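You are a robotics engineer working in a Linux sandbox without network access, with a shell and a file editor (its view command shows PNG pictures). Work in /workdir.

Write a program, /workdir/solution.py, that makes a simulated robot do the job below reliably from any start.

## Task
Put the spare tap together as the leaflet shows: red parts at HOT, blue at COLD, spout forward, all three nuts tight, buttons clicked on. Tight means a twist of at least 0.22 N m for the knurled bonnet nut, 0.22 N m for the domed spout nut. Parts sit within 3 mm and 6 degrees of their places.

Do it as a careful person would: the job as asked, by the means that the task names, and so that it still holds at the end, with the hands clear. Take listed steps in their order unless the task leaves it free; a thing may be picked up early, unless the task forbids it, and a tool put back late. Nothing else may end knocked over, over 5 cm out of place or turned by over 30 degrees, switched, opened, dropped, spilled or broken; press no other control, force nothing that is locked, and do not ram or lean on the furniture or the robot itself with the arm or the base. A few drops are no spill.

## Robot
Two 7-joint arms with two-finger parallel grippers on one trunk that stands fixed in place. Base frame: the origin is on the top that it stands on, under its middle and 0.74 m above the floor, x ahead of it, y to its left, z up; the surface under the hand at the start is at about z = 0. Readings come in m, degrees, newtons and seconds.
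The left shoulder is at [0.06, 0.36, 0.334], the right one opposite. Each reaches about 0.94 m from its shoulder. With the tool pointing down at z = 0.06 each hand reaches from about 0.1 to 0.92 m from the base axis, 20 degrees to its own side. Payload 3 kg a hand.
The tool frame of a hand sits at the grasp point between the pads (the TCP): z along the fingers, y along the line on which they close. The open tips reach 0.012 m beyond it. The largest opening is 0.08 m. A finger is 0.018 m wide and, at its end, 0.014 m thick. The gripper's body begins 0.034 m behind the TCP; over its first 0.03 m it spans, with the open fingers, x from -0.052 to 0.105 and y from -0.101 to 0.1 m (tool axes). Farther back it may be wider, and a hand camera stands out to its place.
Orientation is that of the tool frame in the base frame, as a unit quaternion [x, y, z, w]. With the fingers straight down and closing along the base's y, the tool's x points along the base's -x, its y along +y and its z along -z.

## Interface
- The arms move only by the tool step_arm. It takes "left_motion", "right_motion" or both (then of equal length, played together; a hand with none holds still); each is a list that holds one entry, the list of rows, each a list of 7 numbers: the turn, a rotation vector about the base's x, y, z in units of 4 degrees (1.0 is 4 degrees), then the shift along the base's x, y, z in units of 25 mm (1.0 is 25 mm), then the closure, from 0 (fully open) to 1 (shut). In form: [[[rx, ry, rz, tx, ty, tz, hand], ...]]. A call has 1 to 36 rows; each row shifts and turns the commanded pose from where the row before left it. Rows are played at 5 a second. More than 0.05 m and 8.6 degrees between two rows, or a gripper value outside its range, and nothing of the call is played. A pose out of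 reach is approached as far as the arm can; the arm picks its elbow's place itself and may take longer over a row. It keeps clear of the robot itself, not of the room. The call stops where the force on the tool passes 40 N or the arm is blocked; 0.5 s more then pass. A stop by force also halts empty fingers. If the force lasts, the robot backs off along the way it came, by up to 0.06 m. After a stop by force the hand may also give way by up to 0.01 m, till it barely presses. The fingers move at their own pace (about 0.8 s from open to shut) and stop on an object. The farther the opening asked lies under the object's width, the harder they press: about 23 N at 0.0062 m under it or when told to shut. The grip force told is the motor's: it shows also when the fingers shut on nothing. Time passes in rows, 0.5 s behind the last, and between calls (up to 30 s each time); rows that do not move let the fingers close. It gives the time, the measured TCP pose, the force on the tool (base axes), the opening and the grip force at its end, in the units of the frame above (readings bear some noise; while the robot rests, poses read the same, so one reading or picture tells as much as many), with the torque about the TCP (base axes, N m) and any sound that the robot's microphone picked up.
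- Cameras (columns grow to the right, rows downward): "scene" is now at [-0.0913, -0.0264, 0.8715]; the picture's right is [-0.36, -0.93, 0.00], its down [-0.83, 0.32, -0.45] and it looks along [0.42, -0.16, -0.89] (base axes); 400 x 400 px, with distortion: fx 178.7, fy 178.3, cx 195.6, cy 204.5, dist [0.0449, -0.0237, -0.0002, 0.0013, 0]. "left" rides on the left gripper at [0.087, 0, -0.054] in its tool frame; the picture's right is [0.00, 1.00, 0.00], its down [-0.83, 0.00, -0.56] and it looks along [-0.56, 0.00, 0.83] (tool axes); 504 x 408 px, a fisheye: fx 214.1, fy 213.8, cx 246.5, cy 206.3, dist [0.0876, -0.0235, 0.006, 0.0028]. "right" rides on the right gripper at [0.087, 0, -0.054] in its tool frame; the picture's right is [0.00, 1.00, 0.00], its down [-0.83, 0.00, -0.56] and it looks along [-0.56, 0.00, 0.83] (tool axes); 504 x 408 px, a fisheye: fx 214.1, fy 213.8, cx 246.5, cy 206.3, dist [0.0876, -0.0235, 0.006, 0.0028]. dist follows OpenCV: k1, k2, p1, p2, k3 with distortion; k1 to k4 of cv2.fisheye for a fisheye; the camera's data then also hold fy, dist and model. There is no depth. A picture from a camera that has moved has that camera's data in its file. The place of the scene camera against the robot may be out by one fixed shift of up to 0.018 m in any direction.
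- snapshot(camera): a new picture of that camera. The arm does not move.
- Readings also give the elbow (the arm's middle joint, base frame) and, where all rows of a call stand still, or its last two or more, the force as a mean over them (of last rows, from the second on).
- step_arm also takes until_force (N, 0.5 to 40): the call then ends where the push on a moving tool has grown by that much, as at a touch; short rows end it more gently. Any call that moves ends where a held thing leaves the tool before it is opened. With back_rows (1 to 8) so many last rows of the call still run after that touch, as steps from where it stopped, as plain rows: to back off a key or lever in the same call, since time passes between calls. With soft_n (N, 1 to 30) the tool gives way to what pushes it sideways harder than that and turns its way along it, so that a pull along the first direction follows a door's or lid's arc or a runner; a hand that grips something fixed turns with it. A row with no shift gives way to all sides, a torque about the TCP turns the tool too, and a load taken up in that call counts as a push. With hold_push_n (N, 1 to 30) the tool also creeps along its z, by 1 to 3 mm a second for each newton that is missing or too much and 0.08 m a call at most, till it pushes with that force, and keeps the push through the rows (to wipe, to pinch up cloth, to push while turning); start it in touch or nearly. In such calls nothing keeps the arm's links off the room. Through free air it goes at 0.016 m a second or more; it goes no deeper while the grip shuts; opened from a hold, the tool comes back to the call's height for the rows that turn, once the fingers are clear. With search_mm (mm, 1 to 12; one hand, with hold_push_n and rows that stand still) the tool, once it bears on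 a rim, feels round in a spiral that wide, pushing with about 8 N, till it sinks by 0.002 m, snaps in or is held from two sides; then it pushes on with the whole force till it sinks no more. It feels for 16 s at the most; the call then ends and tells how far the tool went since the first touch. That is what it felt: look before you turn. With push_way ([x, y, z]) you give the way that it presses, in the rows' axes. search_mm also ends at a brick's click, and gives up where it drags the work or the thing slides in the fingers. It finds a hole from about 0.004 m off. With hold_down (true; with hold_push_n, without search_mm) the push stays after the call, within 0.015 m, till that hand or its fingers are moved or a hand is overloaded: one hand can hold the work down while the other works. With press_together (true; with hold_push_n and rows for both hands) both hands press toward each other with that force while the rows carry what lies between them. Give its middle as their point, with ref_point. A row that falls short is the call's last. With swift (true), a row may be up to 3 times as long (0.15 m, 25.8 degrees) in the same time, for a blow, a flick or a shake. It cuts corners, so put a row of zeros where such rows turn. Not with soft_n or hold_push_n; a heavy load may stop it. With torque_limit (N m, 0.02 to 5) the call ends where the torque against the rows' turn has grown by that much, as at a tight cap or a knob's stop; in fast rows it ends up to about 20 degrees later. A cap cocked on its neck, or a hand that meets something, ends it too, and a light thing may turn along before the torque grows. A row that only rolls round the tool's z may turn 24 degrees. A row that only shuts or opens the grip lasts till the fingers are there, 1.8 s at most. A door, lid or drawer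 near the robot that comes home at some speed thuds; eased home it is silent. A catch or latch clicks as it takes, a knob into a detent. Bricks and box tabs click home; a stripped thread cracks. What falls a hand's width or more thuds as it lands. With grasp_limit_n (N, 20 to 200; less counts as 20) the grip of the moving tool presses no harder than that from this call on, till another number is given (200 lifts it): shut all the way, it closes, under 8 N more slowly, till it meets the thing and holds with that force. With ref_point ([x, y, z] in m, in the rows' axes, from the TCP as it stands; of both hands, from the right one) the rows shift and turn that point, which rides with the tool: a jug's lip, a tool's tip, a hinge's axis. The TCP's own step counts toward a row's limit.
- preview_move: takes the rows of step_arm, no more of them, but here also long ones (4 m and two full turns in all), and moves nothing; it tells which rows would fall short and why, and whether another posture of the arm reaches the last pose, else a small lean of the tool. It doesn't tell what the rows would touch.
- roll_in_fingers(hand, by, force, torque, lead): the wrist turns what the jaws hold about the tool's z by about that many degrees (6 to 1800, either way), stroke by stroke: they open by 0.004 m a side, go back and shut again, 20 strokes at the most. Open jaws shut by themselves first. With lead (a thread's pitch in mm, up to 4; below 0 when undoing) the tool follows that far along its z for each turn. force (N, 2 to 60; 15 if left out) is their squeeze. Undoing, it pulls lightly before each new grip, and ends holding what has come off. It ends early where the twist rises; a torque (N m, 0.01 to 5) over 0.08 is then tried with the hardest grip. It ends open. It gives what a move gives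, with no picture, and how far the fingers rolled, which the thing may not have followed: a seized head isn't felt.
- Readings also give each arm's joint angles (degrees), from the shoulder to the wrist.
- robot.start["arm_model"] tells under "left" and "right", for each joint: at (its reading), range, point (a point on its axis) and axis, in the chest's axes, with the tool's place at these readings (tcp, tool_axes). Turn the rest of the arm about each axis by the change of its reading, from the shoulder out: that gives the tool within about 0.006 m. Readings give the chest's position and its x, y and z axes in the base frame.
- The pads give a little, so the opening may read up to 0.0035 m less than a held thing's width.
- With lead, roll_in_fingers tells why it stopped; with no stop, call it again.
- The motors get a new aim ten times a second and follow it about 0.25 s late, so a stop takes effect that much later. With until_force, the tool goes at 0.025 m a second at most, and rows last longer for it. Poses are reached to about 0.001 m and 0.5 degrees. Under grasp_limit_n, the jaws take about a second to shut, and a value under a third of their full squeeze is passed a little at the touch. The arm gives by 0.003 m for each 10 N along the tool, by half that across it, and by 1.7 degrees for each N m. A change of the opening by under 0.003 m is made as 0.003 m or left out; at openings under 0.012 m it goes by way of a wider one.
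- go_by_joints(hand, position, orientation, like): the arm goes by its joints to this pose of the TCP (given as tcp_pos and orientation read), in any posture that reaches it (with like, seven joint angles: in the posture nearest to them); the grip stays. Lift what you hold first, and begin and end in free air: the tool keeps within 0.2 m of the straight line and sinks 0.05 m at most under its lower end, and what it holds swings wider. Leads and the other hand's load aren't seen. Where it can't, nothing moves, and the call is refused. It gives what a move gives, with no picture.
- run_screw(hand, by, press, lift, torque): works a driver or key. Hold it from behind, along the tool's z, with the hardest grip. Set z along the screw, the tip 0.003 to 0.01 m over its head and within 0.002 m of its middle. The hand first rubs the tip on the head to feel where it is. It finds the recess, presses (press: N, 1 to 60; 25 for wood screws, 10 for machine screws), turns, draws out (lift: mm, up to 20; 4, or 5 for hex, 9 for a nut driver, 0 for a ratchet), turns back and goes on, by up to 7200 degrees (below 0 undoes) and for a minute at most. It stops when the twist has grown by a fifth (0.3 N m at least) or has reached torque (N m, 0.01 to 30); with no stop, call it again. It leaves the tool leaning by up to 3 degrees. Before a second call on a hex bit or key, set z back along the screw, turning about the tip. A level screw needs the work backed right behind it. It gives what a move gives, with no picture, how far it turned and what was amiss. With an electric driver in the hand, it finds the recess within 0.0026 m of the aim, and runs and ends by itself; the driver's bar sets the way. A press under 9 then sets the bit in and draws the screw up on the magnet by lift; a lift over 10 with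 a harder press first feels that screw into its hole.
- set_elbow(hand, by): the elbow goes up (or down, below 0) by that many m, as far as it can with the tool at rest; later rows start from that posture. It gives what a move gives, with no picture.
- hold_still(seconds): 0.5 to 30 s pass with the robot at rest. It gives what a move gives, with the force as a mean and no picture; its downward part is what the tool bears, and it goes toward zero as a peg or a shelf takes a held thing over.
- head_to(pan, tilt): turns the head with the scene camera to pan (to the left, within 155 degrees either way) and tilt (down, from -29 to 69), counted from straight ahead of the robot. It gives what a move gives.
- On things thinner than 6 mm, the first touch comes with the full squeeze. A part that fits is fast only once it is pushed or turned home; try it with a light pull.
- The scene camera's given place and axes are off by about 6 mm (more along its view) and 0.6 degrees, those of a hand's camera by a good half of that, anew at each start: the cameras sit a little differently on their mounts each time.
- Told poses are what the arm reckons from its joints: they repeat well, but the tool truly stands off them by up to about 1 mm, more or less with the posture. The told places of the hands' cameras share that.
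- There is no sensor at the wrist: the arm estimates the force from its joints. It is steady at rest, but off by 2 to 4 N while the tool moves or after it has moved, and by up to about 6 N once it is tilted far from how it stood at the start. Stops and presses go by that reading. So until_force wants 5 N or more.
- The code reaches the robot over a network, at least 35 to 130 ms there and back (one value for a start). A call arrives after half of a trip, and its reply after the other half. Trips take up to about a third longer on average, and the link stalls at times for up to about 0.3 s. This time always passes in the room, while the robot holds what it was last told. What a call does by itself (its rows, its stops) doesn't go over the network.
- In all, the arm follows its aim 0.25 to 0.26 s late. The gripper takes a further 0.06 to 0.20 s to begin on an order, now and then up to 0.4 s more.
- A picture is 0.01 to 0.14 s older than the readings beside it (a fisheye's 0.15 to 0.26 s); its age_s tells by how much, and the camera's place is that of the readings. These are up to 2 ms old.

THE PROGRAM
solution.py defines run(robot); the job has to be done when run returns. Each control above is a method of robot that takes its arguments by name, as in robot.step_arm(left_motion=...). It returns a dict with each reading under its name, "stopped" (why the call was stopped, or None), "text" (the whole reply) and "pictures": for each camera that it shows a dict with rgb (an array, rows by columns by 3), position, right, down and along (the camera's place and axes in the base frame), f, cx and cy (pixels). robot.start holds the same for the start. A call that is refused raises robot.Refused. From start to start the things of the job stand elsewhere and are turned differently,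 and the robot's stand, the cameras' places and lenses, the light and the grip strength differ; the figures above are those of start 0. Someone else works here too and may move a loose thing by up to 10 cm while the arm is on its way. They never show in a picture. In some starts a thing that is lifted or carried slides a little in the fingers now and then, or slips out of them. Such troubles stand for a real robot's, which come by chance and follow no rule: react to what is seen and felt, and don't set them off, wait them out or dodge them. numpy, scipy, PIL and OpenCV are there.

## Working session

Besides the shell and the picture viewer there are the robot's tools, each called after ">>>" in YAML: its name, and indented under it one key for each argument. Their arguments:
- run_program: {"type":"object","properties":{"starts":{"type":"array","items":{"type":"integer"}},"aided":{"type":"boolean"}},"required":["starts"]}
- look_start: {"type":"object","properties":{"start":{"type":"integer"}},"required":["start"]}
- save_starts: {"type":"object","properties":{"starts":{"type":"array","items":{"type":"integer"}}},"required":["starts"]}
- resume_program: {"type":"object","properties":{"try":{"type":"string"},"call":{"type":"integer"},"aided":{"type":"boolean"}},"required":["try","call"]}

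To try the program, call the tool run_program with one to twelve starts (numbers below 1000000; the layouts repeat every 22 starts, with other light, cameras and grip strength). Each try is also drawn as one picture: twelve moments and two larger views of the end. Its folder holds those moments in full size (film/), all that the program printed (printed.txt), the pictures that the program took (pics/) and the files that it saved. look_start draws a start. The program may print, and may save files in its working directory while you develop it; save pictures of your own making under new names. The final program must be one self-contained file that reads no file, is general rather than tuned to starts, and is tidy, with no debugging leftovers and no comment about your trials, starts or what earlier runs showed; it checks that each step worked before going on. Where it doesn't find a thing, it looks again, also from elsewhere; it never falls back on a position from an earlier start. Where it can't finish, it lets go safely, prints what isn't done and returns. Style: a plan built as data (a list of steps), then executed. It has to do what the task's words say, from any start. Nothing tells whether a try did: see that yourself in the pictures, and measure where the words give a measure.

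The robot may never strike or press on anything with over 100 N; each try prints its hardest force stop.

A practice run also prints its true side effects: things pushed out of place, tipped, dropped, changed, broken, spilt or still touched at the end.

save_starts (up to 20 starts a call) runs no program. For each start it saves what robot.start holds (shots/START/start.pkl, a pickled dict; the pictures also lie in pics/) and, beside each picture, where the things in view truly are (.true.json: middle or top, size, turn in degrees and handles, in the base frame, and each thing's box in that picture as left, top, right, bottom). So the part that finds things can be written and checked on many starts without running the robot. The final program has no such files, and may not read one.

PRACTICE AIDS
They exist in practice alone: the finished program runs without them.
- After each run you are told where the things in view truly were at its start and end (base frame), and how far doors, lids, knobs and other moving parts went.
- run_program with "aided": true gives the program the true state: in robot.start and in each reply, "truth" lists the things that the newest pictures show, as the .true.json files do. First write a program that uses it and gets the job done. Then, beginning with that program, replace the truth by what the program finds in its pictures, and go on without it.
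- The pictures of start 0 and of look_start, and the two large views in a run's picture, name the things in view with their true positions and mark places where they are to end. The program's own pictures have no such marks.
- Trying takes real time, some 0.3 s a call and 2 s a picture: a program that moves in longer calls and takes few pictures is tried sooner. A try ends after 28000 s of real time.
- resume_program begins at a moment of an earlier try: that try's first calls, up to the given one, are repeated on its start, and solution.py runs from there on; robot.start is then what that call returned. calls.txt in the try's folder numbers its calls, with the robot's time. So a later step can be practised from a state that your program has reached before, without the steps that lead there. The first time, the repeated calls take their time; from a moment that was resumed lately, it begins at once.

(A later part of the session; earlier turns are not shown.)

```bash
cd /workdir; sed -n 128,156p src/j_handle.py; cat src/k_fit.py src/l_plan.py src/m_run.py
```

```text
                    extra = self.arm_cost(arm, pose, relief) + 6 * (not fits)
                    if extra < np.inf:
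                        yield Approach(total + extra, arm, entry, width + play, grasp, fits)

    def finger_cost(self, seen, fingers):
        """For fingers that come down on something unknown."""
        low = fingers[fingers[:, 2] < 0.022]
        low = low[seen.kind.shape.distance(seen.pose.local(low)) > 0.009]
        return 5 * self.bench.clutter[TABLE.cells(low)].sum() / (len(low) + 30)

    def arm_cost(self, arm, pose, relief):
        """For a pose near the arm's limits, near the other arm, with little room for the hand or like one that has failed."""
        if (spare := arm.spare_reach(pose)) < 0 or (twist := abs(arm.twist(pose))) > TWIST_RANGE:
            return np.inf
        other = self.helper if arm is self.worker else self.worker
        base = min((arm.shoulder[:2], other.shoulder[:2]), key=lambda base: length(pose.p[:2] - base))
        if length(pose.p[:2] - base) < 0.22 and np.hypot(*((pose @ HAND_BODY)[:, :2] - base).T).min() < BASE_CLEARANCE:
            return np.inf
        return (BODY_COST[relief.body_room(arm, pose)] + twist / 150 + 4 * ramp(spare, 0.025, 0) + 2 * (arm is self.helper)
                + 16 * ramp(length(arm.wrist(pose) - other.shoulder), 0.32, 0.2)
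                + sum(cost for snag, cost in arm.snags if length(pose.p - snag.p) < 0.015 and angle_apart(pose.R, snag.R) < 25))

    def approaches(self, seen, without=(), coming=()):
        """The ways to take up a part, the best first."""
        relief = self.bench.relief(without=[seen, *without], coming=coming)
        found = list(self.rate(seen, relief))
        for jaws, awkward in ((TIGHT_JAWS, AWKWARD), (RAKING_JAWS, 2 * AWKWARD)):
            if least_cost(found) > awkward:
                found += self.rate(seen, relief, True, jaws)
# ---------------------------------------------------------------- fitting the parts

@dataclass(frozen=True)
class Aim:
    """What the camera finds on a port: a shape round its axis, from which height up, and its tone."""
    shape: Shape
    low: float
    tone: object

    @property
    def top(self):
        return self.shape.skin[:, 2].max()


@dataclass(frozen=True, eq=False)
class Step:
    """One part onto one port.

    The part's foot is led down to the height rests, pushed with so many newtons, and belongs at the height home.
    It gets there by that push, with a click, by a drop or by screwing. A swivel turns the fitted spout forward.
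    """
    kind: Kind
    port: str
    aim: Aim
    rests: float
    home: float
    push: float = 6.0
    by: str = "push"

    @property
    def name(self):
        place = "facing forward" if self.by == "swivel" else "on the post" if self.port == "post" else f"at {self.port.upper()}"
        return f"{self.kind.name} {place}"

    def placed(self, tap):
        """The part as it is to end."""
        return Sighting(self.kind, tap @ Pose(PORTS[self.port] * (1, 1, 0) + UP * self.home, turn("z", 180)))


THREAD_PITCH = 1.5 * MM
HOVER = 0.028
STROKE = 135        # the wrist's twist either side of its middle while screwing
NUT_DRAG = 3.0      # the domed nut takes the spout this far round with it as it comes tight
DECK = 0.05
POST_TOP = Shape.turned([(102, 103.1, 12.35)], [(103.1, 7.4)])


def port_colours(view, axis, low, high):
    """The colours on the side of a brass port that faces the camera, in level arcs between two heights."""
    toward = unit((view.pose.p - axis) * (1, 1, 0))
    arc = np.array([turn("z", angle) @ toward * PORT_RADIUS for angle in range(-35, 36, 7)])
    return view.colours(axis + arc + np.multiply.outer(np.arange(low, high, 0.002), UP)[:, None])[0]


def shows_home(view, step, axis):
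    """Whether a picture shows the part on its place: by its colour, or else by how much of the brass port it hides."""
    look, top, hides = step.kind.look, PORTS[step.port][2], step.home + step.kind.height
    if look.tone in (red, blue):
        return silhouette([view], look.face, Pose(axis + UP * step.home), look.tone, look.contrast, level_shifts(0.003)).max() > 0.3
    bare = goldenness(port_colours(view, axis, hides + 0.005, top - 0.001)) > 0.08
    hidden = brass(port_colours(view, axis, DECK + 0.002, min(hides - 0.005, top))) < 0.25
    return step.kind.radius < PORT_RADIUS or (all(bare.mean(1) > 0.4) and hidden.sum() >= 0.7 * hidden.size)


class Fitter(Handler):
    """Carries out the steps of the plan."""

    def __init__(self, robot):
        super().__init__(robot)
        self.axes = {}      # by step, of the port on which its part has been left
        self.turned = collections.Counter()     # by step, how far its nut has been screwed

    def attitudes(self, step, axis, grasp, relief):
        """A part's orientations on its port that leave the hand room in this grasp, the best first."""
        arm, options = self.worker, []
        for yaw in range(130, 231, 10) if step.kind is SPOUT else range(0, 360, 10):
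            R = self.bench.tap.R @ turn("z", yaw + NUT_DRAG)
            pose = Pose(axis + UP * step.rests, R) @ grasp
            hover = pose + UP * (step.aim.top + HOVER - step.rests)
            room = relief.body_room(arm, pose)
            if room >= 0.002 and arm.reaches(pose) and arm.reaches(hover):
                twist = STROKE if step.by == "screw" else arm.twist(arm.pose) / 2
                cost = abs(yaw - 180) / 5 if step.kind is SPOUT else abs(arm.twist(pose) - twist) / 60
                options.append((cost + BODY_COST[room] + 4 * ramp(min(map(arm.spare_reach, (pose, hover))), 0.01, 0), R))
        return [R for _, R in sorted(options, key=lambda option: option[0])]

    def come_over(self, step, axis, grasp):
        """Take the hand to where it holds a part over its port in this grasp; gives the part's orientation."""
        relief = self.bench.relief(bare_port=step.port)
        for R in self.attitudes(step, axis, grasp, relief)[:6]:
            if self.try_go(self.worker, Pose(axis + UP * (step.aim.top + HOVER), R) @ grasp, relief):
                return R
        raise Trouble(f"the hand has no room for the {step.name}")

    def sight_port(self, step, axis):
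        """The port's axis as the camera sees it past what the hand holds."""
        arm = self.worker
        views = self.look_twice(arm, axis, self.bench.relief(bare_port=step.port))
        self.check_grip(arm)
        for view in views:
            view.blank(view.tool @ arm.held.skin)
        pose, share = fit_pose(views, step.aim.shape, Pose(axis), upright(views), (5, 3, 2, 1.5),
                               creases=False, tone=step.aim.tone, spacing=0.7 * MM, lowest=step.aim.low)
        return pose.p * (1, 1, 0) if share > 0.1 and length(pose.p - axis) < 0.006 else axis

    def lower(self, step, axis, R):
        """Lead the part down onto its place and push it home; gives the port's axis."""
        arm, axis = self.worker, self.sight_port(step, axis)

        def with_foot_at(height):
            return Pose(axis + UP * height, R) @ arm.held.pose.inverse()

        def is_down():
            return "snap" in arm.heard if step.by == "click" else (arm.pose @ arm.held.pose).p[2] < step.rests + 0.003
        arm.move(with_foot_at(step.aim.top + 0.006), 0.012)
        arm.heard = ""
        for push in (step.push, step.push * 1.4):
            arm.feel(with_foot_at(step.rests - (step.by != "drop") * (0.002 + 0.0003 * push)), push, 1.5 * MM)
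            if is_down():
                break
        else:
            arm.play([arm.pose] * 2, hold_push_n=max(step.push, 8), search_mm=4, push_way=[0, 0, -1])
        self.check_grip(arm)
        if not is_down():
            raise Trouble(f"the {step.name} does not go in")
        return axis

    def line_up(self, axis, R, height):
        """Hold the spout's hub upright over its post by looks down the bore; gives the post's axis."""
        arm, shifts = self.worker, level_shifts(0.005, 0.15 * MM)
        for _ in range(4):
            arm.move(Pose(axis + UP * height, R) @ arm.held.pose.inverse(), 0.008)
            view = arm.look()
            spout = hub_in_view(view, view.tool @ arm.held.pose)
            if spout is None:
                raise Trouble("the spout's hub is not where the hand should hold it")
            arm.held.pose = arm.pose.inverse() @ spout
            axis = axis + shifts[silhouette([view], POST_TOP, Pose(axis), None, 12, shifts).argmax()]
            if length((spout.p - axis)[:2]) < 0.5 * MM and angle_between(spout.R[:, 2], UP) < 0.8:
                break
        return axis

    def lower_spout(self, step, axis, R):
        """Lead the spout's hub down its post till it is home, or at least safely on; gives the post's axis."""
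        arm = self.worker
        for _ in range(3):
            for clearance in (HOVER, 0.007):
                axis = self.line_up(axis, R, step.aim.top + clearance)
            for _ in range(2):
                if not arm.feel(Pose(axis + UP * step.rests, R) @ arm.held.pose.inverse(), step.push, 1.5 * MM):
                    break
            self.check_grip(arm)
            if (arm.pose @ arm.held.pose).p[2] < step.aim.top - 0.018:
                return axis
        raise Trouble("the spout does not go onto its post")

    def press_home(self, step, axis):
        """Push a ring or hub that is stuck on the post down, with a fingertip on either side."""
        arm, top = self.worker, max(step.home + step.kind.height, 0.076)
        arm.closure = 1 - 2 * (PORT_RADIUS + 0.002) / FULL_OPENING
        grasp = Pose(UP * 0.012, pointing_down())
        R = self.come_over(replace(step, kind=RING, rests=top), axis, grasp)
        arm.feel(Pose(axis + UP * (top - 0.003), R) @ grasp, 12, 2 * MM)
        self.withdraw(arm)

    def screw(self, step, axis):
        """Run the nut down its thread in strokes of the wrist until it twice resists at once, and tighten it."""
        arm, grip = self.worker, step.kind.grip
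        grasp = part_grasp(step.kind, 0, 0)
        low = step.home + grasp.p[2] + 0.001

        def stroke(twist, height, stride, **options):
            start, angle = arm.pose, twist - arm.twist(arm.pose)
            count = max(1, int(np.ceil(abs(angle) / stride)))
            shift = vec(*axis[:2], height) - start.p
            arm.play([Pose(start.p + shift * k / count, turn("z", angle * k / count) @ start.R)
                      for k in range(1, count + 1)], **options)
            return arm.twist(start) - arm.twist(arm.pose)

        def take_hold():
            arm.set_opening(grip.width + 1.4 * PLAY)
            stroke(STROKE, low + THREAD_PITCH * 0.6, 22)
            self.close_on(arm, Sighting(step.kind, grasp.inverse()), squeeze=32)
        if not arm.held:
            arm.closure = 1 - (grip.width + 1.4 * PLAY) / FULL_OPENING
            arm.feel(Pose(axis + UP * step.rests, self.come_over(step, axis, grasp)) @ grasp, 8, 4 * MM)
            take_hold()
        strokes = []
        while len(strokes) < 2 or max(strokes[-2:]) > 45:
            if len(strokes) == 12:
                raise Trouble(f"the {step.name} does not come tight")
            lead = (arm.twist(arm.pose) + STROKE) / 360 * THREAD_PITCH
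            strokes.append(stroke(-STROKE, arm.pose.p[2] - lead, 12, give=4, torque_limit=0.35))
            self.turned[step] += strokes[-1]
            take_hold()
        stroke(STROKE - 70, low, 4, give=4)
        if self.turned[step] < 600:
            raise Trouble(f"the {step.name} binds before it is home")

    def confirm(self, step, axis):
        """See that the part is on its place; a second and third look are from other sides."""
        view = self.worker.look()
        for heading in (150, 210):
            if view and shows_home(view, step, axis):
                return
            if step.by == "drop":
                self.press_home(step, axis)
            view = self.peek(axis, heading, 0.1)
        if not (view and shows_home(view, step, axis)):
            raise Trouble(f"the {step.name} does not show on its place")

    def sight_fitted_spout(self, spout):
        """Bring the record of the spout on its post up to date."""
        views = [view for heading in (100, 260) for view in [self.peek(spout.middle, heading, 0.1)] if view]

        def outlined(pose):
            return silhouette(views, SPOUT_SHAPE, pose, whiteness, 0.25)[0] if views else 0
        pose = max((Pose(spout.pose.p, turn("z", yaw) @ spout.pose.R) for yaw in range(-60, 61, 2)), key=outlined)
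        if outlined(pose) < 0.2 or gleam(views, pose)[0] < 0.4:
            raise Trouble("the spout does not show on its post")
        spout.pose, _ = fit_pose(views, SPOUT_SHAPE, pose, [0.0007, 0.0007, 0.005, 0.01, 0.04, 0.05], about=pose)

    def swing(self, spout, angle):
        """Take the fitted spout by its tube and turn it round the post."""
        relief = self.bench.relief(without=[spout])
        poses = [Pose(spout.pose.p, turn("z", part) @ spout.pose.R) for part in np.linspace(0, angle, int(abs(angle) / 2) + 2)]
        for approach in itertools.islice(unlike(self.approaches(spout)), 60):
            arm, path = approach.arm, [pose @ approach.grasp for pose in poses]
            arm.closure = 1 - (SPOUT.grip.width + PLAY) / FULL_OPENING
            if (all(map(arm.reaches, path)) and self.is_clear(arm, path, relief, 0.002)
                    and self.try_go(arm, arm.within_reach(path[0] + UP * LIFT), relief, path)):
                break
        else:
            raise Trouble("no arm finds a way to turn the spout")
        if not arm.feel(path[0], 8, 4 * MM):
            arm.set_opening(SPOUT.grip.width - 0.001)
            arm.play(path + path[-1:], give=4, until_force=20)
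            arm.set_opening(SPOUT.grip.width + PLAY)
            spout.pose = poses[-1]
        self.withdraw(arm)

    def swivel(self, step):
        """See that the spout is down on its post and faces forward, and put right what is not so."""
        spout = next(seen for seen in self.bench.fitted if seen.kind is SPOUT)
        nut = next((done for done in self.axes if done.kind is DOMED_NUT), None)
        goal = step.placed(self.bench.tap).pose
        lead, leeway = (0, 4) if nut else (NUT_DRAG, 1.8)
        for _ in range(5):
            self.sight_fitted_spout(spout)
            angle = wrap(bearing(goal.R[:, 0]) + lead - bearing(spout.pose.R[:, 0]))
            if abs(angle) > leeway:
                self.swing(spout, angle)
                if nut:
                    self.finish(nut)
            elif spout.pose.p[2] > step.home + 0.004 and not nut:
                self.press_home(step, goal.p * (1, 1, 0))
            else:
                return
        raise Trouble("the spout does not come to its place")

    def finish(self, step):
        """Screw a part on if it is a nut, let go of it and check it."""
        arm = self.worker
        try:
            if step.by == "screw":
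                self.screw(step, self.axes[step])
        finally:
            if arm.held:
                self.let_go(arm)
        self.withdraw(arm)
        if step.kind is not SPOUT:
            self.confirm(step, self.axes[step])

    def carry_out(self, step):
        """Do what is left to do of a step."""
        if step.by == "swivel":
            return self.swivel(step)
        if step not in self.axes:
            self.fetch(step.kind)
            axis = step.placed(self.bench.tap).pose.p * (1, 1, 0)
            R = self.come_over(step, axis, self.worker.held.pose.inverse())
            self.axes[step] = (self.lower_spout if step.kind is SPOUT else self.lower)(step, axis, R)
            self.bench.fitted.append(Sighting(step.kind, Pose(axis + UP * step.home, R)))
        self.finish(step)

    def clear_the_way(self, plan):
        """Find all parts, and move aside those that the hand could hardly take up once the steps before theirs are done."""
        plan = [step for step in plan if step.by != "swivel"]
        self.assembled = [step.placed(self.bench.tap) for step in plan]
        for kind in (SPOUT, *KINDS):
            turns = [index for index, step in enumerate(plan) if step.kind is kind]
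            for seen in self.find(kind, len(turns)):
                later = least_cost(self.approaches(seen, coming=self.assembled[:turns[-1]]))
                if later > AWKWARD:
                    self.move_aside(seen, min(later - 4, 2 * AWKWARD))

    def recover(self):
        """Back off after a trouble, and set down what a hand still holds."""
        for arm in self.arms:
            lost = arm.held and not arm.grips() and self.let_go(arm)
            if arm.pose.p[2] < 0.16:
                self.withdraw(arm)
            if arm.held:
                self.set_aside(arm)
            elif lost:
                self.look_for(lost)

    def insist(self, action, *arguments):
        """Do something, and after a trouble try again a few times; tells whether it was done."""
        for attempt in range(6):
            try:
                if attempt and self.bench:
                    self.recover()
                action(*arguments)
                return True
            except (Trouble, self.robot.Refused) as trouble:
                print(f"Trouble: {trouble}.")
        return False

    def stand_down(self):
        """Set down what a hand still holds, and take the hands out of the way."""
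        if self.bench:
            self.recover()
            for arm in self.arms:
                self.go(arm, arm.parking, park=False)


# ---------------------------------------------------------------- the plan

SIDES = {"hot": red, "cold": blue}
VALVE = Aim(Shape.turned([(50, 61.4, 12.7)]), 0.052, yellowness)
FLANGE = {side: Aim(Shape.turned([(62, 64.5, 12.1), (64.5, 106.6, 4.4)]), 0.062, colour) for side, colour in SIDES.items()}
STEM = {side: Aim(FLANGE[side].shape, 0.072, colour) for side, colour in SIDES.items()}
STEM_END = {side: Aim(Shape.turned([(100, 106.6, 4.4)]), 0.102, colour) for side, colour in SIDES.items()}
POST = Aim(Shape.turned([(50, 103.1, 12.35)]), 0.07, yellowness)
POST_END = Aim(POST.shape, 0.097, yellowness)

PLAN = [
    *(Step(SEAT, side, VALVE, 0.056, 0.036) for side in SIDES),
    Step(RED_CARTRIDGE, "hot", VALVE, 0.048, 0.048),
    Step(BLUE_CARTRIDGE, "cold", VALVE, 0.048, 0.048),
    *(Step(BONNET_NUT, side, FLANGE[side], 0.056, 0.052, by="screw") for side in SIDES),
    *(Step(KNOB, side, STEM[side], 0.070, 0.070, push=12) for side in SIDES),
    Step(RED_BUTTON, "hot", STEM_END["hot"], 0.102, 0.102, push=16, by="click"),
    Step(BLUE_BUTTON, "cold", STEM_END["cold"], 0.102, 0.102, push=16, by="click"),
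    Step(DIVERTER, "post", POST, 0.080, 0.080),
    Step(RING, "post", POST, 0.088, 0.050, by="drop"),
    Step(SPOUT, "post", POST, 0.062, 0.058, by="drop"),
    Step(SPOUT, "post", POST, 0.058, 0.058, by="swivel"),
    Step(RING, "post", POST_END, 0.088, 0.088),
    Step(DOMED_NUT, "post", POST_END, 0.100, 0.096, by="screw"),
    Step(SPOUT, "post", POST_END, 0.058, 0.058, by="swivel"),
]


def run(robot):
    fitter, left_to_do = Fitter(robot), list(PLAN)
    if fitter.insist(fitter.survey):
        fitter.insist(fitter.clear_the_way, PLAN)
        while left_to_do and fitter.insist(fitter.carry_out, left_to_do[0]):
            left_to_do.pop(0)
    fitter.insist(fitter.stand_down)
    for step in left_to_do:
        print(f"Not done: {step.name}.")
    if not left_to_do:
        print("The tap is assembled.")
```

```bash
cd /workdir; cat src/d_parts.py src/e_spout.py src/b_wfit.py
```

```text
# ---------------------------------------------------------------- the small parts

@dataclass(frozen=True)
class Look:
    """What stands out of a part in a picture: a face, by its tone and that much contrast, and marks.

    A mark is (tone, height, band of radii, band to compare it with, contrast between the two), in mm.
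    crisp is the share of the outline that edges draw in a good picture.
    """
    face: Shape
    tone: object
    contrast: float
    marks: tuple
    crisp: float = 0.28


@dataclass(frozen=True)
class Grip:
    """The fingertips' height over the part's foot, the width there, the squeeze and the most lean."""
    height: float
    width: float
    squeeze: float = 200.0
    lean: float = 30.0


@dataclass(frozen=True, eq=False)
class Kind:
    name: str
    shape: Shape
    grip: Grip
    look: Look

    @property
    def height(self):
        """At the axis that it stands or turns on."""
        return self.shape.skin[np.linalg.norm(self.shape.skin[:, :2], axis=1) < 0.02, 2].max()

    @property
    def radius(self):
        return max(radius for _, _, radius in self.shape.pieces)


@dataclass(eq=False)
class Sighting:
    kind: Kind
    pose: Pose
    score: float = 1.0

    @property
    def skin(self):
        return self.pose @ self.kind.shape.skin

    @property
    def middle(self):
        return self.pose @ self.kind.shape.skin.mean(0)


def cartridge(name, colour):
    shape = Shape.turned([(0, 14, 8.5), (14, 16.5, 12.1), (16.5, 58.6, 4.4)])
    marks = (colour, 15, (0, 11), (18, 22), 0.6), (colour, 55, (0, 3), (18, 22), 0.5)
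    return Kind(name, shape, Grip(0.042, 0.009), Look(shape, colour, 0.4, marks))


def button(name, colour):
    shape = Shape.turned([(0, 9.2, 8.6)])
    return Kind(name, shape, Grip(0.002, 0.018), Look(shape, colour, 0.4, ((colour, 7, (0, 7), (11, 14), 0.6),)))


SEAT = Kind("rubber seat", Shape.turned([(0, 11, 8.7)], [(11, 3.8)]), Grip(0.006, 0.0175, squeeze=20),
            Look(Shape.turned([(0, 11, 8.7)]), darkness, 0.3, ((darkness, 8, (3, 8), (11, 15), 0.45),)))
RED_CARTRIDGE, BLUE_CARTRIDGE = cartridge("red cartridge", red), cartridge("blue cartridge", blue)
BONNET_NUT = Kind("bonnet nut", Shape.turned([(0, 15, 16.8)], [(15, 6.7)]), Grip(0.009, 0.035, lean=0),
                  Look(Shape.turned([(14.5, 15, 16.8)], [(15, 6.7)]), whiteness, 0.3,
                       ((whiteness, 15, (9, 15), (20, 24), 0.45), (whiteness, 15, (8, 11), (0, 4), 0.7))))
KNOB = Kind("knob", Shape.turned([(0, 5, 20.4), (5, 29.4, 22.4)], [(31.9, 4.4)]), Grip(0.014, 0.046),
            Look(Shape.turned([(4, 30, 21.5)], [(31.9, 4.4)]), whiteness, 0.07,
                 ((whiteness, 28, (7, 17), (28, 33), 0.15), (whiteness, 32, (6, 12), (0, 2.5), 0.4)), crisp=0.15))
RED_BUTTON, BLUE_BUTTON = button("red button", red), button("blue button", blue)
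DIVERTER = Kind("diverter", Shape.turned([(0, 21, 7.3), (21, 33, 3.9)]), Grip(0.025, 0.008, lean=21),
                Look(Shape.turned([(2, 21, 7.3)]), goldenness, 0.15,
                     ((goldenness, 17, (3, 7), (12, 16), 0.25), (whiteness, 33, (0, 3), (6, 9), 0.4))))
RING = Kind("bearing ring", Shape.turned([(0, 7, 18.9)], [(0, 13.4), (7, 13.4)]), Grip(0.001, 0.038),
            Look(Shape.turned([(5, 7, 18.9)], [(5, 13.4), (7, 13.4)]), whiteness, 0.3,
                 ((whiteness, 7, (14.5, 18), (21, 25), 0.45), (whiteness, 7, (14.5, 18), (7, 11), 0.45))))
DOMED_NUT = Kind("domed nut", Shape.turned([(0, 19.5, 19), (19.5, 22, 17.2)]), Grip(0.004, 0.038, lean=0),
                 Look(Shape.turned([(20, 21.5, 17.4)]), whiteness, 0.3,
                      ((whiteness, 22, (0, 6), (22, 26), 0.45), (whiteness, 22, (11, 16), (20, 24), 0.45))))
KINDS = (SEAT, RED_CARTRIDGE, BLUE_CARTRIDGE, BONNET_NUT, KNOB, RED_BUTTON, BLUE_BUTTON, DIVERTER, RING, DOMED_NUT)
SURE, LIKELY, FAINT = 0.65, 0.48, 0.22      # scores of sightings


def upright(views):
    """The spread for fitting a thing that stands; several views also tell how far the camera's height is out."""
    return [0.003, 0.003, 0.0012 if len(views) > 1 else FIXED] + [FIXED] * 3


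def mark_maps(views, kinds, grid, foot=0.0):
    """For each kind, how well its marks show over each cell, from 0 to 1."""
    def show(layer, marks):
        tones = {tone: tone(layer.rgb) for tone in {mark[0] for mark in marks}}
        return [np.tanh((layer.mean(tones[tone], *vec(*inside) * MM) - layer.mean(tones[tone], *vec(*outside) * MM)) / contrast)
                for tone, _, inside, outside, contrast in marks]
    every, maps = {mark for kind in kinds for mark in kind.look.marks}, {}
    for height in {mark[1] for mark in every}:
        marks = [mark for mark in every if mark[1] == height]
        shown = fuse(views, grid, foot + height * MM, functools.partial(show, marks=marks), len(marks), 0.018, 0.5)
        maps.update(zip(marks, shown.clip(0)))
    return {kind: np.prod([maps[mark] for mark in kind.look.marks], axis=0) ** (1 / len(kind.look.marks)) for kind in kinds}


def sight(views, kind, pose, reaches):
    """A part drawn onto the edges near this pose, scored by how well its outline shows."""
    look = kind.look
    fitted, share = fit_pose(views, kind.shape, pose, upright(views), reaches)
    score = silhouette(views, look.face, fitted, look.tone, look.contrast)[0] * ramp(share, 0.05, look.crisp)
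    return Sighting(kind, Pose(vec(*fitted.p[:2], pose.p[2])), float(score))


def overlap(one, other):
    return length((one.pose.p - other.pose.p)[:2]) < 0.8 * (one.kind.radius + other.kind.radius)


def sight_parts(views, grid, known):
    """The small parts that stand on the table, outside the known cells; the best seen first."""
    found = []
    for kind, marks in mark_maps(views, KINDS, grid).items():
        for score, xy in grid.peaks(marks * ~known, 0.012, 0.4)[:8]:
            near = nearest_views(views, vec(*xy, 0), 4)
            if near:
                found.append(sight(near, kind, Pose(vec(*xy, 0)), (3, 2, 1.5)))
                found[-1].score *= score
    kept = []
    for seen in sorted(found, key=lambda seen: -seen.score):
        if seen.score > FAINT and not any(overlap(seen, other) for other in kept):
            kept.append(seen)
    return kept


def level_shifts(reach, step=0.6 * MM):
    steps = np.arange(-reach, reach + step / 2, step)
    return np.array([(x, y, 0) for x in steps for y in steps if np.hypot(x, y) <= reach])


def sight_again(views, seen, reach=0.006):
    """A part's exact place, near where it was seen."""
    look, shifts = seen.kind.look, level_shifts(reach)
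    pose = seen.pose + shifts[silhouette(views, look.face, seen.pose, look.tone, look.contrast, shifts).argmax()]
    return sight(views, seen.kind, pose, (2.5, 2, 1.5))


# ---------------------------------------------------------------- finding the spout

SPOUT_SHAPE = Shape([((0, 0, 0), (0, 0, 29.8), 18.85), ((16, 0, 14.4), (158, 0, 60), 8), ((158, 0, 60), (163, 0, 55.3), 8),
                     ((163, 0, 55.3), (165.4, 0, 44.7), 8), ((165.4, 0, 44.7), (166.4, 0, 31), 9.7)],
                    [((0, 0, 0), 13.8), ((0, 0, 29.8), 13.8)])
SPOUT = Kind("spout", SPOUT_SHAPE, Grip(0.0, 0.018), None)
SPOUT_AT_REST = turn("y", 11.5)     # upright on a table, on its hub and its nozzle
TUBE_ROOT, TUBE_END = SPOUT_SHAPE.pieces[1][:2]
TUBE_WAY = unit(TUBE_END - TUBE_ROOT)
TUBE = Pose(TUBE_ROOT, turn("y", -np.degrees(np.arcsin(TUBE_WAY[2]))))     # x along the tube, z over it
HUB_TOP = Shape.turned([(28.3, 29.8, 18.85)], [(29.8, 14.9), (28.3, 13.6)])
HUB_FOOT = Shape.turned([(0.9, 1.0, 13.6)])     # the opening, as it shows through the bore


def stripes(views, grid, known, count):
    """Pale stripes as wide as the spout's tube, each as (middle, direction)."""
    best, headings = np.zeros(grid.shape), np.zeros(grid.shape)
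    for z in (0.015, 0.03, 0.045, 0.06):
        pale = fuse(views, grid, z, lambda layer: whiteness(layer.rgb) - 4, screened=False)[0]
        for heading in range(0, 180, 6):
            turned = Turned(grid, heading)
            tone = turned.of(pale)
            ridge = turned.strip(tone, (0.025, 0.005)) - np.maximum(*(turned.strip(tone, (0.025, 0.003), (0, side)) for side in (-0.0131, 0.0131)))
            score = turned.back(np.minimum(*(turned.strip(ridge, (0, 0), (end, 0)) for end in (-0.025, 0.025))))
            headings, best = np.where(score > best, heading, headings), np.maximum(score, best)
    for _, xy in grid.peaks(best * ~known, 0.04, 0.05)[:count]:
        yield vec(*xy, 0), turn("z", headings[grid.cells(xy)])[:, 0]


def tube_in_space(views, middle, way):
    """Two points on the axis of the tube whose stripe was seen here."""
    stations, aside, heights = np.linspace(-0.04, 0.04, 9), np.arange(-0.018, 0.019, 1.5 * MM), np.arange(0.006, 0.08, 3 * MM)
    s, l, z = np.meshgrid(stations, aside, heights, indexing="ij")
    points = middle + s[..., None] * way + l[..., None] * cross(UP, way) + z[..., None] * UP
    score = np.zeros(s.shape)
    for view in views:
        normal = unit(cross(way, points - view.pose.p))
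        rgb, shown = view.colours(points + np.multiply.outer(vec(-10, 10, -5.5, -2, 2, 5.5) * MM, normal))
        tone = whiteness(rgb)
        score += shown.all(0) * np.clip(tone[2:].mean(0) - tone[:2].mean(0), -0.2, 0.8)
    l0, z0, l1, z1 = np.indices(s.shape[1:] * 2).reshape(4, -1)
    total = sum(score[k, np.rint(l0 + (l1 - l0) * f).astype(int), np.rint(z0 + (z1 - z0) * f).astype(int)]
                for k, f in enumerate(np.linspace(0, 1, len(stations))))
    k = int(total.argmax())
    return points[0, l0[k], z0[k]], points[-1, l1[k], z1[k]]


def gleam(views, pose, shifts=((0, 0, 0),)):
    """How well the spout's skin is pale wherever it mirrors the ceiling, for each shift of the pose."""
    groups = np.minimum(SPOUT_SHAPE.owner, 2)
    total, count = np.zeros((3, len(shifts))), np.full((3, len(shifts)), 1.0)
    for view in views:
        eye = pose.local(view.pose.p)
        sight = unit(eye - SPOUT_SHAPE.skin)
        facing = (sight * SPOUT_SHAPE.normals).sum(1)
        mirrored = (2 * facing[:, None] * SPOUT_SHAPE.normals - sight) @ pose.R[2]
        bright = np.flatnonzero((facing > 0.3) & (mirrored > 0.1))
        bright = bright[~SPOUT_SHAPE.hides(eye, SPOUT_SHAPE.skin[bright])]
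        rgb, shown = view.colours(pose @ SPOUT_SHAPE.skin[bright] + np.asarray(shifts)[:, None])
        weights = (groups[bright] == np.arange(3)[:, None]) * facing[bright]
        total += weights @ (shown * paper(rgb) * ramp(rgb[..., 1], 60, 100)).T
        count += weights @ shown.T
    return (total / count).mean(0)


def fit_spout(views, pose, reaches=(4, 2.5, 1.5, 1.5)):
    """The pose drawn onto the edges, and how well it then fits."""
    pose, share = fit_pose(views, SPOUT_SHAPE, pose, [0.005] * 3 + [0.15] * 3, reaches)
    return Sighting(SPOUT, pose, float(3.2 * share * gleam(views, pose)[0] * silhouette(views, SPOUT_SHAPE, pose, whiteness, 0.25)[0]))


def spout_guesses(views, middle, way):
    """Poses of a spout whose tube shows as this stripe, the likeliest first."""
    a, b = tube_in_space(views, middle, way)
    guesses = []
    for axis, roll in itertools.product((unit(b - a), unit(a - b)), range(0, 360, 15)):
        R = turn(axis, roll) @ Rotation.align_vectors([axis, UP], [TUBE_WAY, UP], [1e4, 1])[0].as_matrix()
        pose = Pose((a + b) / 2 - R @ (TUBE_ROOT + TUBE_END) / 2, R)
        shifts = np.outer(np.arange(-0.06, 0.061, 2.5 * MM), axis)
        scores = gleam(views, pose, shifts) * (silhouette(views, SPOUT_SHAPE, pose, whiteness, 0.25, shifts) + 0.3)
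        guesses.append((scores.max(), pose + shifts[scores.argmax()]))
    return [pose for _, pose in sorted(guesses, key=lambda guess: -guess[0])]


def find_spout(views, grid, ground, last=None):
    """A sighting of the spout in any attitude, or None; ground holds the heights of what it may lie on."""
    def best_fit(near, poses):
        found = [fit_spout(near, pose, (6, 4, 2.5, 1.5, 1.5)) for pose in poses]
        return max(found, key=lambda seen: seen.score * above_ground(seen.skin))

    def above_ground(skin):
        return ramp(np.mean(skin[:, 2] < ground[TABLE.cells(skin)] - 0.008), 0.3, 0.1)

    def polished(near, seen):
        if not FAINT < seen.score < SURE:
            return seen
        return best_fit(near, [seen.pose @ TUBE @ Pose(vec(slide, 0, 0), turn("x", roll)) @ TUBE.inverse()
                               for slide in (-0.006, 0, 0.006) for roll in (-12, 0, 12)])
    found = [polished(views, best_fit(views, [last]))] if last else []
    for middle, way in stripes(views, grid, cv2.dilate(ground, disc(2))[TABLE.cells(grid.xy)] > 0.048, 4):
        near = nearest_views(views, middle + 0.03 * UP, 5)
        if len(near) > 1 and all(seen.score < 0.55 for seen in found):
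            found.append(polished(near, best_fit(near, spout_guesses(near, middle, way)[:6])))
    found = [seen for seen in found if seen.score * above_ground(seen.skin) > 0.3]
    return max(found, key=lambda seen: seen.score, default=None)


def hub_in_view(view, pose):
    """The spout's pose from a look down its bore, or None: the top rims give the hub's place, the bottom rim its lean."""
    shifts = (level_shifts(0.007, 0.4 * MM)[:, None] + np.outer(np.arange(-0.01, 0.0101, MM), UP)).reshape(-1, 3)
    pose = pose + shifts[silhouette([view], HUB_TOP, pose, None, 12, shifts).argmax()]
    pose, share = fit_pose([view], HUB_TOP, pose, [0.001] * 3 + [FIXED] * 3, (1.5, 1.5))
    shifts = level_shifts(0.004, 0.15 * MM)
    scores = silhouette([view], HUB_FOOT, pose, goldenness, -0.6, shifts) + silhouette([view], HUB_FOOT, pose, whiteness, 0.8, shifts)
    top = Pose(pose @ (UP * SPOUT.height))
    lean = np.concatenate([np.zeros(3), cross(shifts[scores.argmax()], UP) / SPOUT.height])
    return top.nudged(lean) @ top.inverse() @ pose if share > 0.2 else None


# ---------------------------------------------------------------- shapes and their outlines

def spokes(axis, radius, spacing):
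    """Unit vectors round an axis, about one spacing apart at this radius."""
    u = unit(cross(axis, vec(0.3, 0.5, 0.8)))
    angles = np.linspace(0, 2 * np.pi, max(8, int(2 * np.pi * radius / spacing)), endpoint=False)
    return np.outer(np.cos(angles), u) + np.outer(np.sin(angles), cross(axis, u))


def midpoints(span, spacing):
    count = max(1, round(span / spacing))
    return (np.arange(count) + 0.5) / count


class Shape:
    """A rigid thing made of round pieces, each (one end, other end, radius), with rims of holes."""

    def __init__(self, pieces, holes=()):
        self.pieces = [(vec(*a) * MM, vec(*b) * MM, r * MM) for a, b, r in pieces]
        self.holes = [(vec(*centre) * MM, r * MM) for centre, r in holes]
        self.skin, self.normals, self.owner = self._surface(2.5 * MM)

    @classmethod
    def turned(cls, steps, holes=()):
        """A part turned about z: steps are (low, high, radius) and holes (height, radius), in mm."""
        return cls([((0, 0, low), (0, 0, high), r) for low, high, r in steps], [((0, 0, z), r) for z, r in holes])

    def _surface(self, spacing):
        """Points on the outer surface, with their normals and the piece that each lies on."""
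        points, normals, owner = [], [], []
        for index, (a, b, radius) in enumerate(self.pieces):
            axis = unit(b - a)
            bands = [(a + t * (b - a), radius, None) for t in midpoints(length(b - a), spacing)]
            for end, outward in ((a, -axis), (b, axis)):
                bore = max([r for centre, r in self.holes if length(centre - end) < MM], default=0.0)
                bands += [(end, bore + t * (radius - bore), outward) for t in midpoints(radius - bore, spacing)]
            for centre, r, outward in bands:
                radial = spokes(axis, r, spacing)
                points.append(centre + r * radial)
                normals.append(radial if outward is None else np.tile(outward, (len(radial), 1)))
                owner.append(np.full(len(radial), index))
        points, normals, owner = map(np.concatenate, (points, normals, owner))
        outer = self.distance(points + 0.5 * MM * normals) > 0
        return points[outer], normals[outer], owner[outer]

    def distance(self, points):
        """Of points from the shape, with its holes filled; below 0 inside."""
        nearest = np.inf
        for a, b, radius in self.pieces:
            axis = unit(b - a)
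            along = (points - a) @ axis
            across = np.linalg.norm(points - a - along[..., None] * axis, axis=-1)
            nearest = np.minimum(nearest, np.maximum(across - radius, np.maximum(-along, along - length(b - a))))
        return nearest

    def hides(self, eye, points, grow=-0.3 * MM, beyond=1.0):
        """Whether the line of sight from the eye to each point passes through the shape."""
        hidden = np.zeros(len(points), bool)
        sight = points - eye
        for a, b, radius in self.pieces:
            axis = unit(b - a)
            along, start = sight @ axis + 1e-12, (eye - a) @ axis
            across, offset = sight - np.outer(along, axis), eye - a - start * axis
            square = (across * across).sum(1) + 1e-12
            middle = -(across @ offset) / square
            spread = middle ** 2 - (offset @ offset - (radius + grow) ** 2) / square
            half = np.sqrt(np.maximum(spread, 0))
            ends = np.sort([(-grow - start) / along, (length(b - a) + grow - start) / along], axis=0)
            hidden |= (spread > 0) & (np.maximum(middle - half, ends[0]) < np.minimum(np.minimum(middle + half, ends[1]), beyond))
        return hidden

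    def outline(self, eye, spacing=1.5 * MM, creases=True):
        """Visible edge points as seen from the eye (own frame), with their outward normals."""
        points, normals, is_hole = [], [], []

        def rim(centre, axis, radius, outward, hole):
            radial = spokes(axis, radius, spacing)
            normal = unit(cross(cross(axis, radial), centre + radius * radial - eye))
            points.append(centre + radius * radial)
            normals.append(normal * np.sign((normal * (-radial if hole else radial + outward)).sum(1, keepdims=True)))
            is_hole.append(np.full(len(radial), hole))

        for a, b, radius in self.pieces:
            axis = unit(b - a)
            rim(a, axis, radius, -axis, False)
            rim(b, axis, radius, axis, False)
            toward = eye - a - (eye - a) @ axis * axis
            if length(toward) > 1.2 * radius:
                cosine = radius / length(toward)
                steps = np.linspace(0, 1, int(length(b - a) / spacing) + 2)[1:-1, None]
                for side in (1, -1):
                    normal = cosine * unit(toward) + side * np.sqrt(1 - cosine ** 2) * cross(axis, unit(toward))
                    points.append(a + steps * (b - a) + radius * normal)
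                    normals.append(np.tile(normal, (len(steps), 1)))
                    is_hole.append(np.zeros(len(steps), bool))
        for centre, radius in self.holes:
            rim(centre, UP, radius, 0, True)
        points, normals, is_hole = map(np.concatenate, (points, normals, is_hole))
        through = is_hole & (len(self.holes) == 2)
        for centre, radius in self.holes:
            crossing = eye + (points - eye) * ((centre[2] - eye[2]) / (points[:, 2:] - eye[2] + 1e-12))
            through &= np.linalg.norm(crossing[:, :2], axis=1) < radius + 0.01 * MM
        keep = through | ~self.hides(eye, points)
        if not creases:
            keep &= is_hole | ~self.hides(eye, points + 0.6 * MM * normals, 0, 9.0)
        return points[keep], normals[keep]


@dataclass
class Edges:
    """Outline points of a shape and where one view shows edges for them."""
    view: View
    points: np.ndarray
    normals: np.ndarray
    found: np.ndarray
    weights: np.ndarray

    def misses(self, pose):
        """Distances in pixels between the outline at this pose and the edges."""
        return ((self.view.project(pose @ self.points) - self.found) * self.normals).sum(1)


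def drawn_outline(view, shape, pose, spacing, creases):
    """A shape's visible outline: its points, their pixels and their outward normals in the picture."""
    eye = pose.local(view.pose.p)
    points, outward = shape.outline(eye, spacing, creases)
    pixels = view.project(pose @ points)
    along = cross(outward, unit(points - eye))
    normals = unit(view.project(pose @ (points + 0.2 * MM * along)) - pixels)[:, ::-1] * (1, -1)
    normals *= np.sign(((view.project(pose @ (points + 0.2 * MM * outward)) - pixels) * normals).sum(1))[:, None]
    return points, pixels, normals


def find_edges(view, shape, pose, reach, creases=True, spacing=1.5 * MM, tone=None, lowest=-1.0):
    """The strongest edge within reach (pixels) across each visible outline point from the lowest height up."""
    points, pixels, normals = drawn_outline(view, shape, pose, spacing, creases)
    tangents = normals[:, ::-1] * (1, -1)
    offsets = np.arange(-reach - 1, reach + 1.01, 0.5)
    line = pixels[:, None] + offsets[:, None] * normals[:, None]
    shown = (look_up(view.free, line).min(1) > 0.99) & (points[:, 2] >= lowest)
    profile = sum(look_up(view.rgb, line + side * tangents[:, None]) for side in (-1, 0, 1)) / 3
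    if tone is None:
        slope = np.linalg.norm(profile[:, 2:] - profile[:, :-2], axis=-1)
    else:
        slope = np.maximum(tone(profile[:, :-2]) - tone(profile[:, 2:]), 0)
    offsets = offsets[1:-1]
    peak = (slope * np.exp(-0.5 * (offsets / reach) ** 2))[:, 1:-1].argmax(1) + 1
    before, top, after = (slope[np.arange(len(peak)), peak + k] for k in (-1, 0, 1))
    shift = offsets[peak] + 0.5 * np.clip(0.5 * (after - before) / np.maximum(2 * top - before - after, 1e-3), -1, 1)
    weights = top / (top + 12) * (top >= np.maximum(before, after))
    return Edges(view, *(a[shown] for a in (points, normals, pixels + shift[:, None] * normals, weights)))


def silhouette(views, shape, pose, tone, contrast, shifts=((0, 0, 0),)):
    """The share of a shape's silhouette along which the tone falls off, or any colour changes, for each shift of the pose."""
    total, count = 0.0, 8.0
    for view in views:
        points, _, normals = drawn_outline(view, shape, pose, 2 * MM, False)
        pixels = view.project(pose @ points + np.asarray(shifts)[:, None])
        inside, outside = (look_up(view.rgb, pixels + side * normals) for side in (-1.5, 1.5))
        step = tone(inside) - tone(outside) if tone else np.sqrt(np.linalg.norm(inside - outside, axis=-1))
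        shown = look_up(view.free, pixels + 1.5 * normals) > 0.99
        total = total + (shown * np.clip(step / contrast, -0.3, 1)).sum(1)
        count = count + shown.sum(1)
    return total / count


def robust_fit(misses, weights, spread, tolerance):
    """Parameters, each expected within its spread of zero, that make the misses small."""
    spread = np.asarray(spread, float)
    x = np.zeros(len(spread))
    base = misses(x)
    slopes = np.stack([(misses(spread * unit_step * 0.01) - base) / 0.01 for unit_step in np.eye(len(spread))], 1)
    for _ in range(8):
        trust = weights / (1 + ((base + slopes @ x) / tolerance) ** 2) / tolerance ** 2
        x = -np.linalg.solve(slopes.T @ (slopes * trust[:, None]) + np.eye(len(x)), slopes.T @ (trust * base))
    return x * spread


def fit_pose(views, shape, pose, spread, reaches=(4, 2.5, 1.5, 1.5), about=None, **options):
    """Draw the shape's outline onto the edges of the views; gives the pose and the share that fits.

    The spread is along and about the axes of the frame named by about, else the base's at the shape's origin.
    """
    def changed(change):
        frame = about or Pose(pose.p)
        return frame @ Pose(np.zeros(3)).nudged(change) @ frame.inverse() @ pose
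    for reach in reaches:
        edges = [find_edges(view, shape, pose, reach, **options) for view in views]
        weights = np.concatenate([e.weights for e in edges])
        if len(weights) < 12:
            return pose, 0.0

        def misses(change):
            return np.concatenate([e.misses(changed(change)) for e in edges])
        change = robust_fit(misses, weights, spread, reach / 3)
        share = float(np.mean(weights * (np.abs(misses(change)) < 0.8)))
        pose = changed(change)
    return pose, share
```

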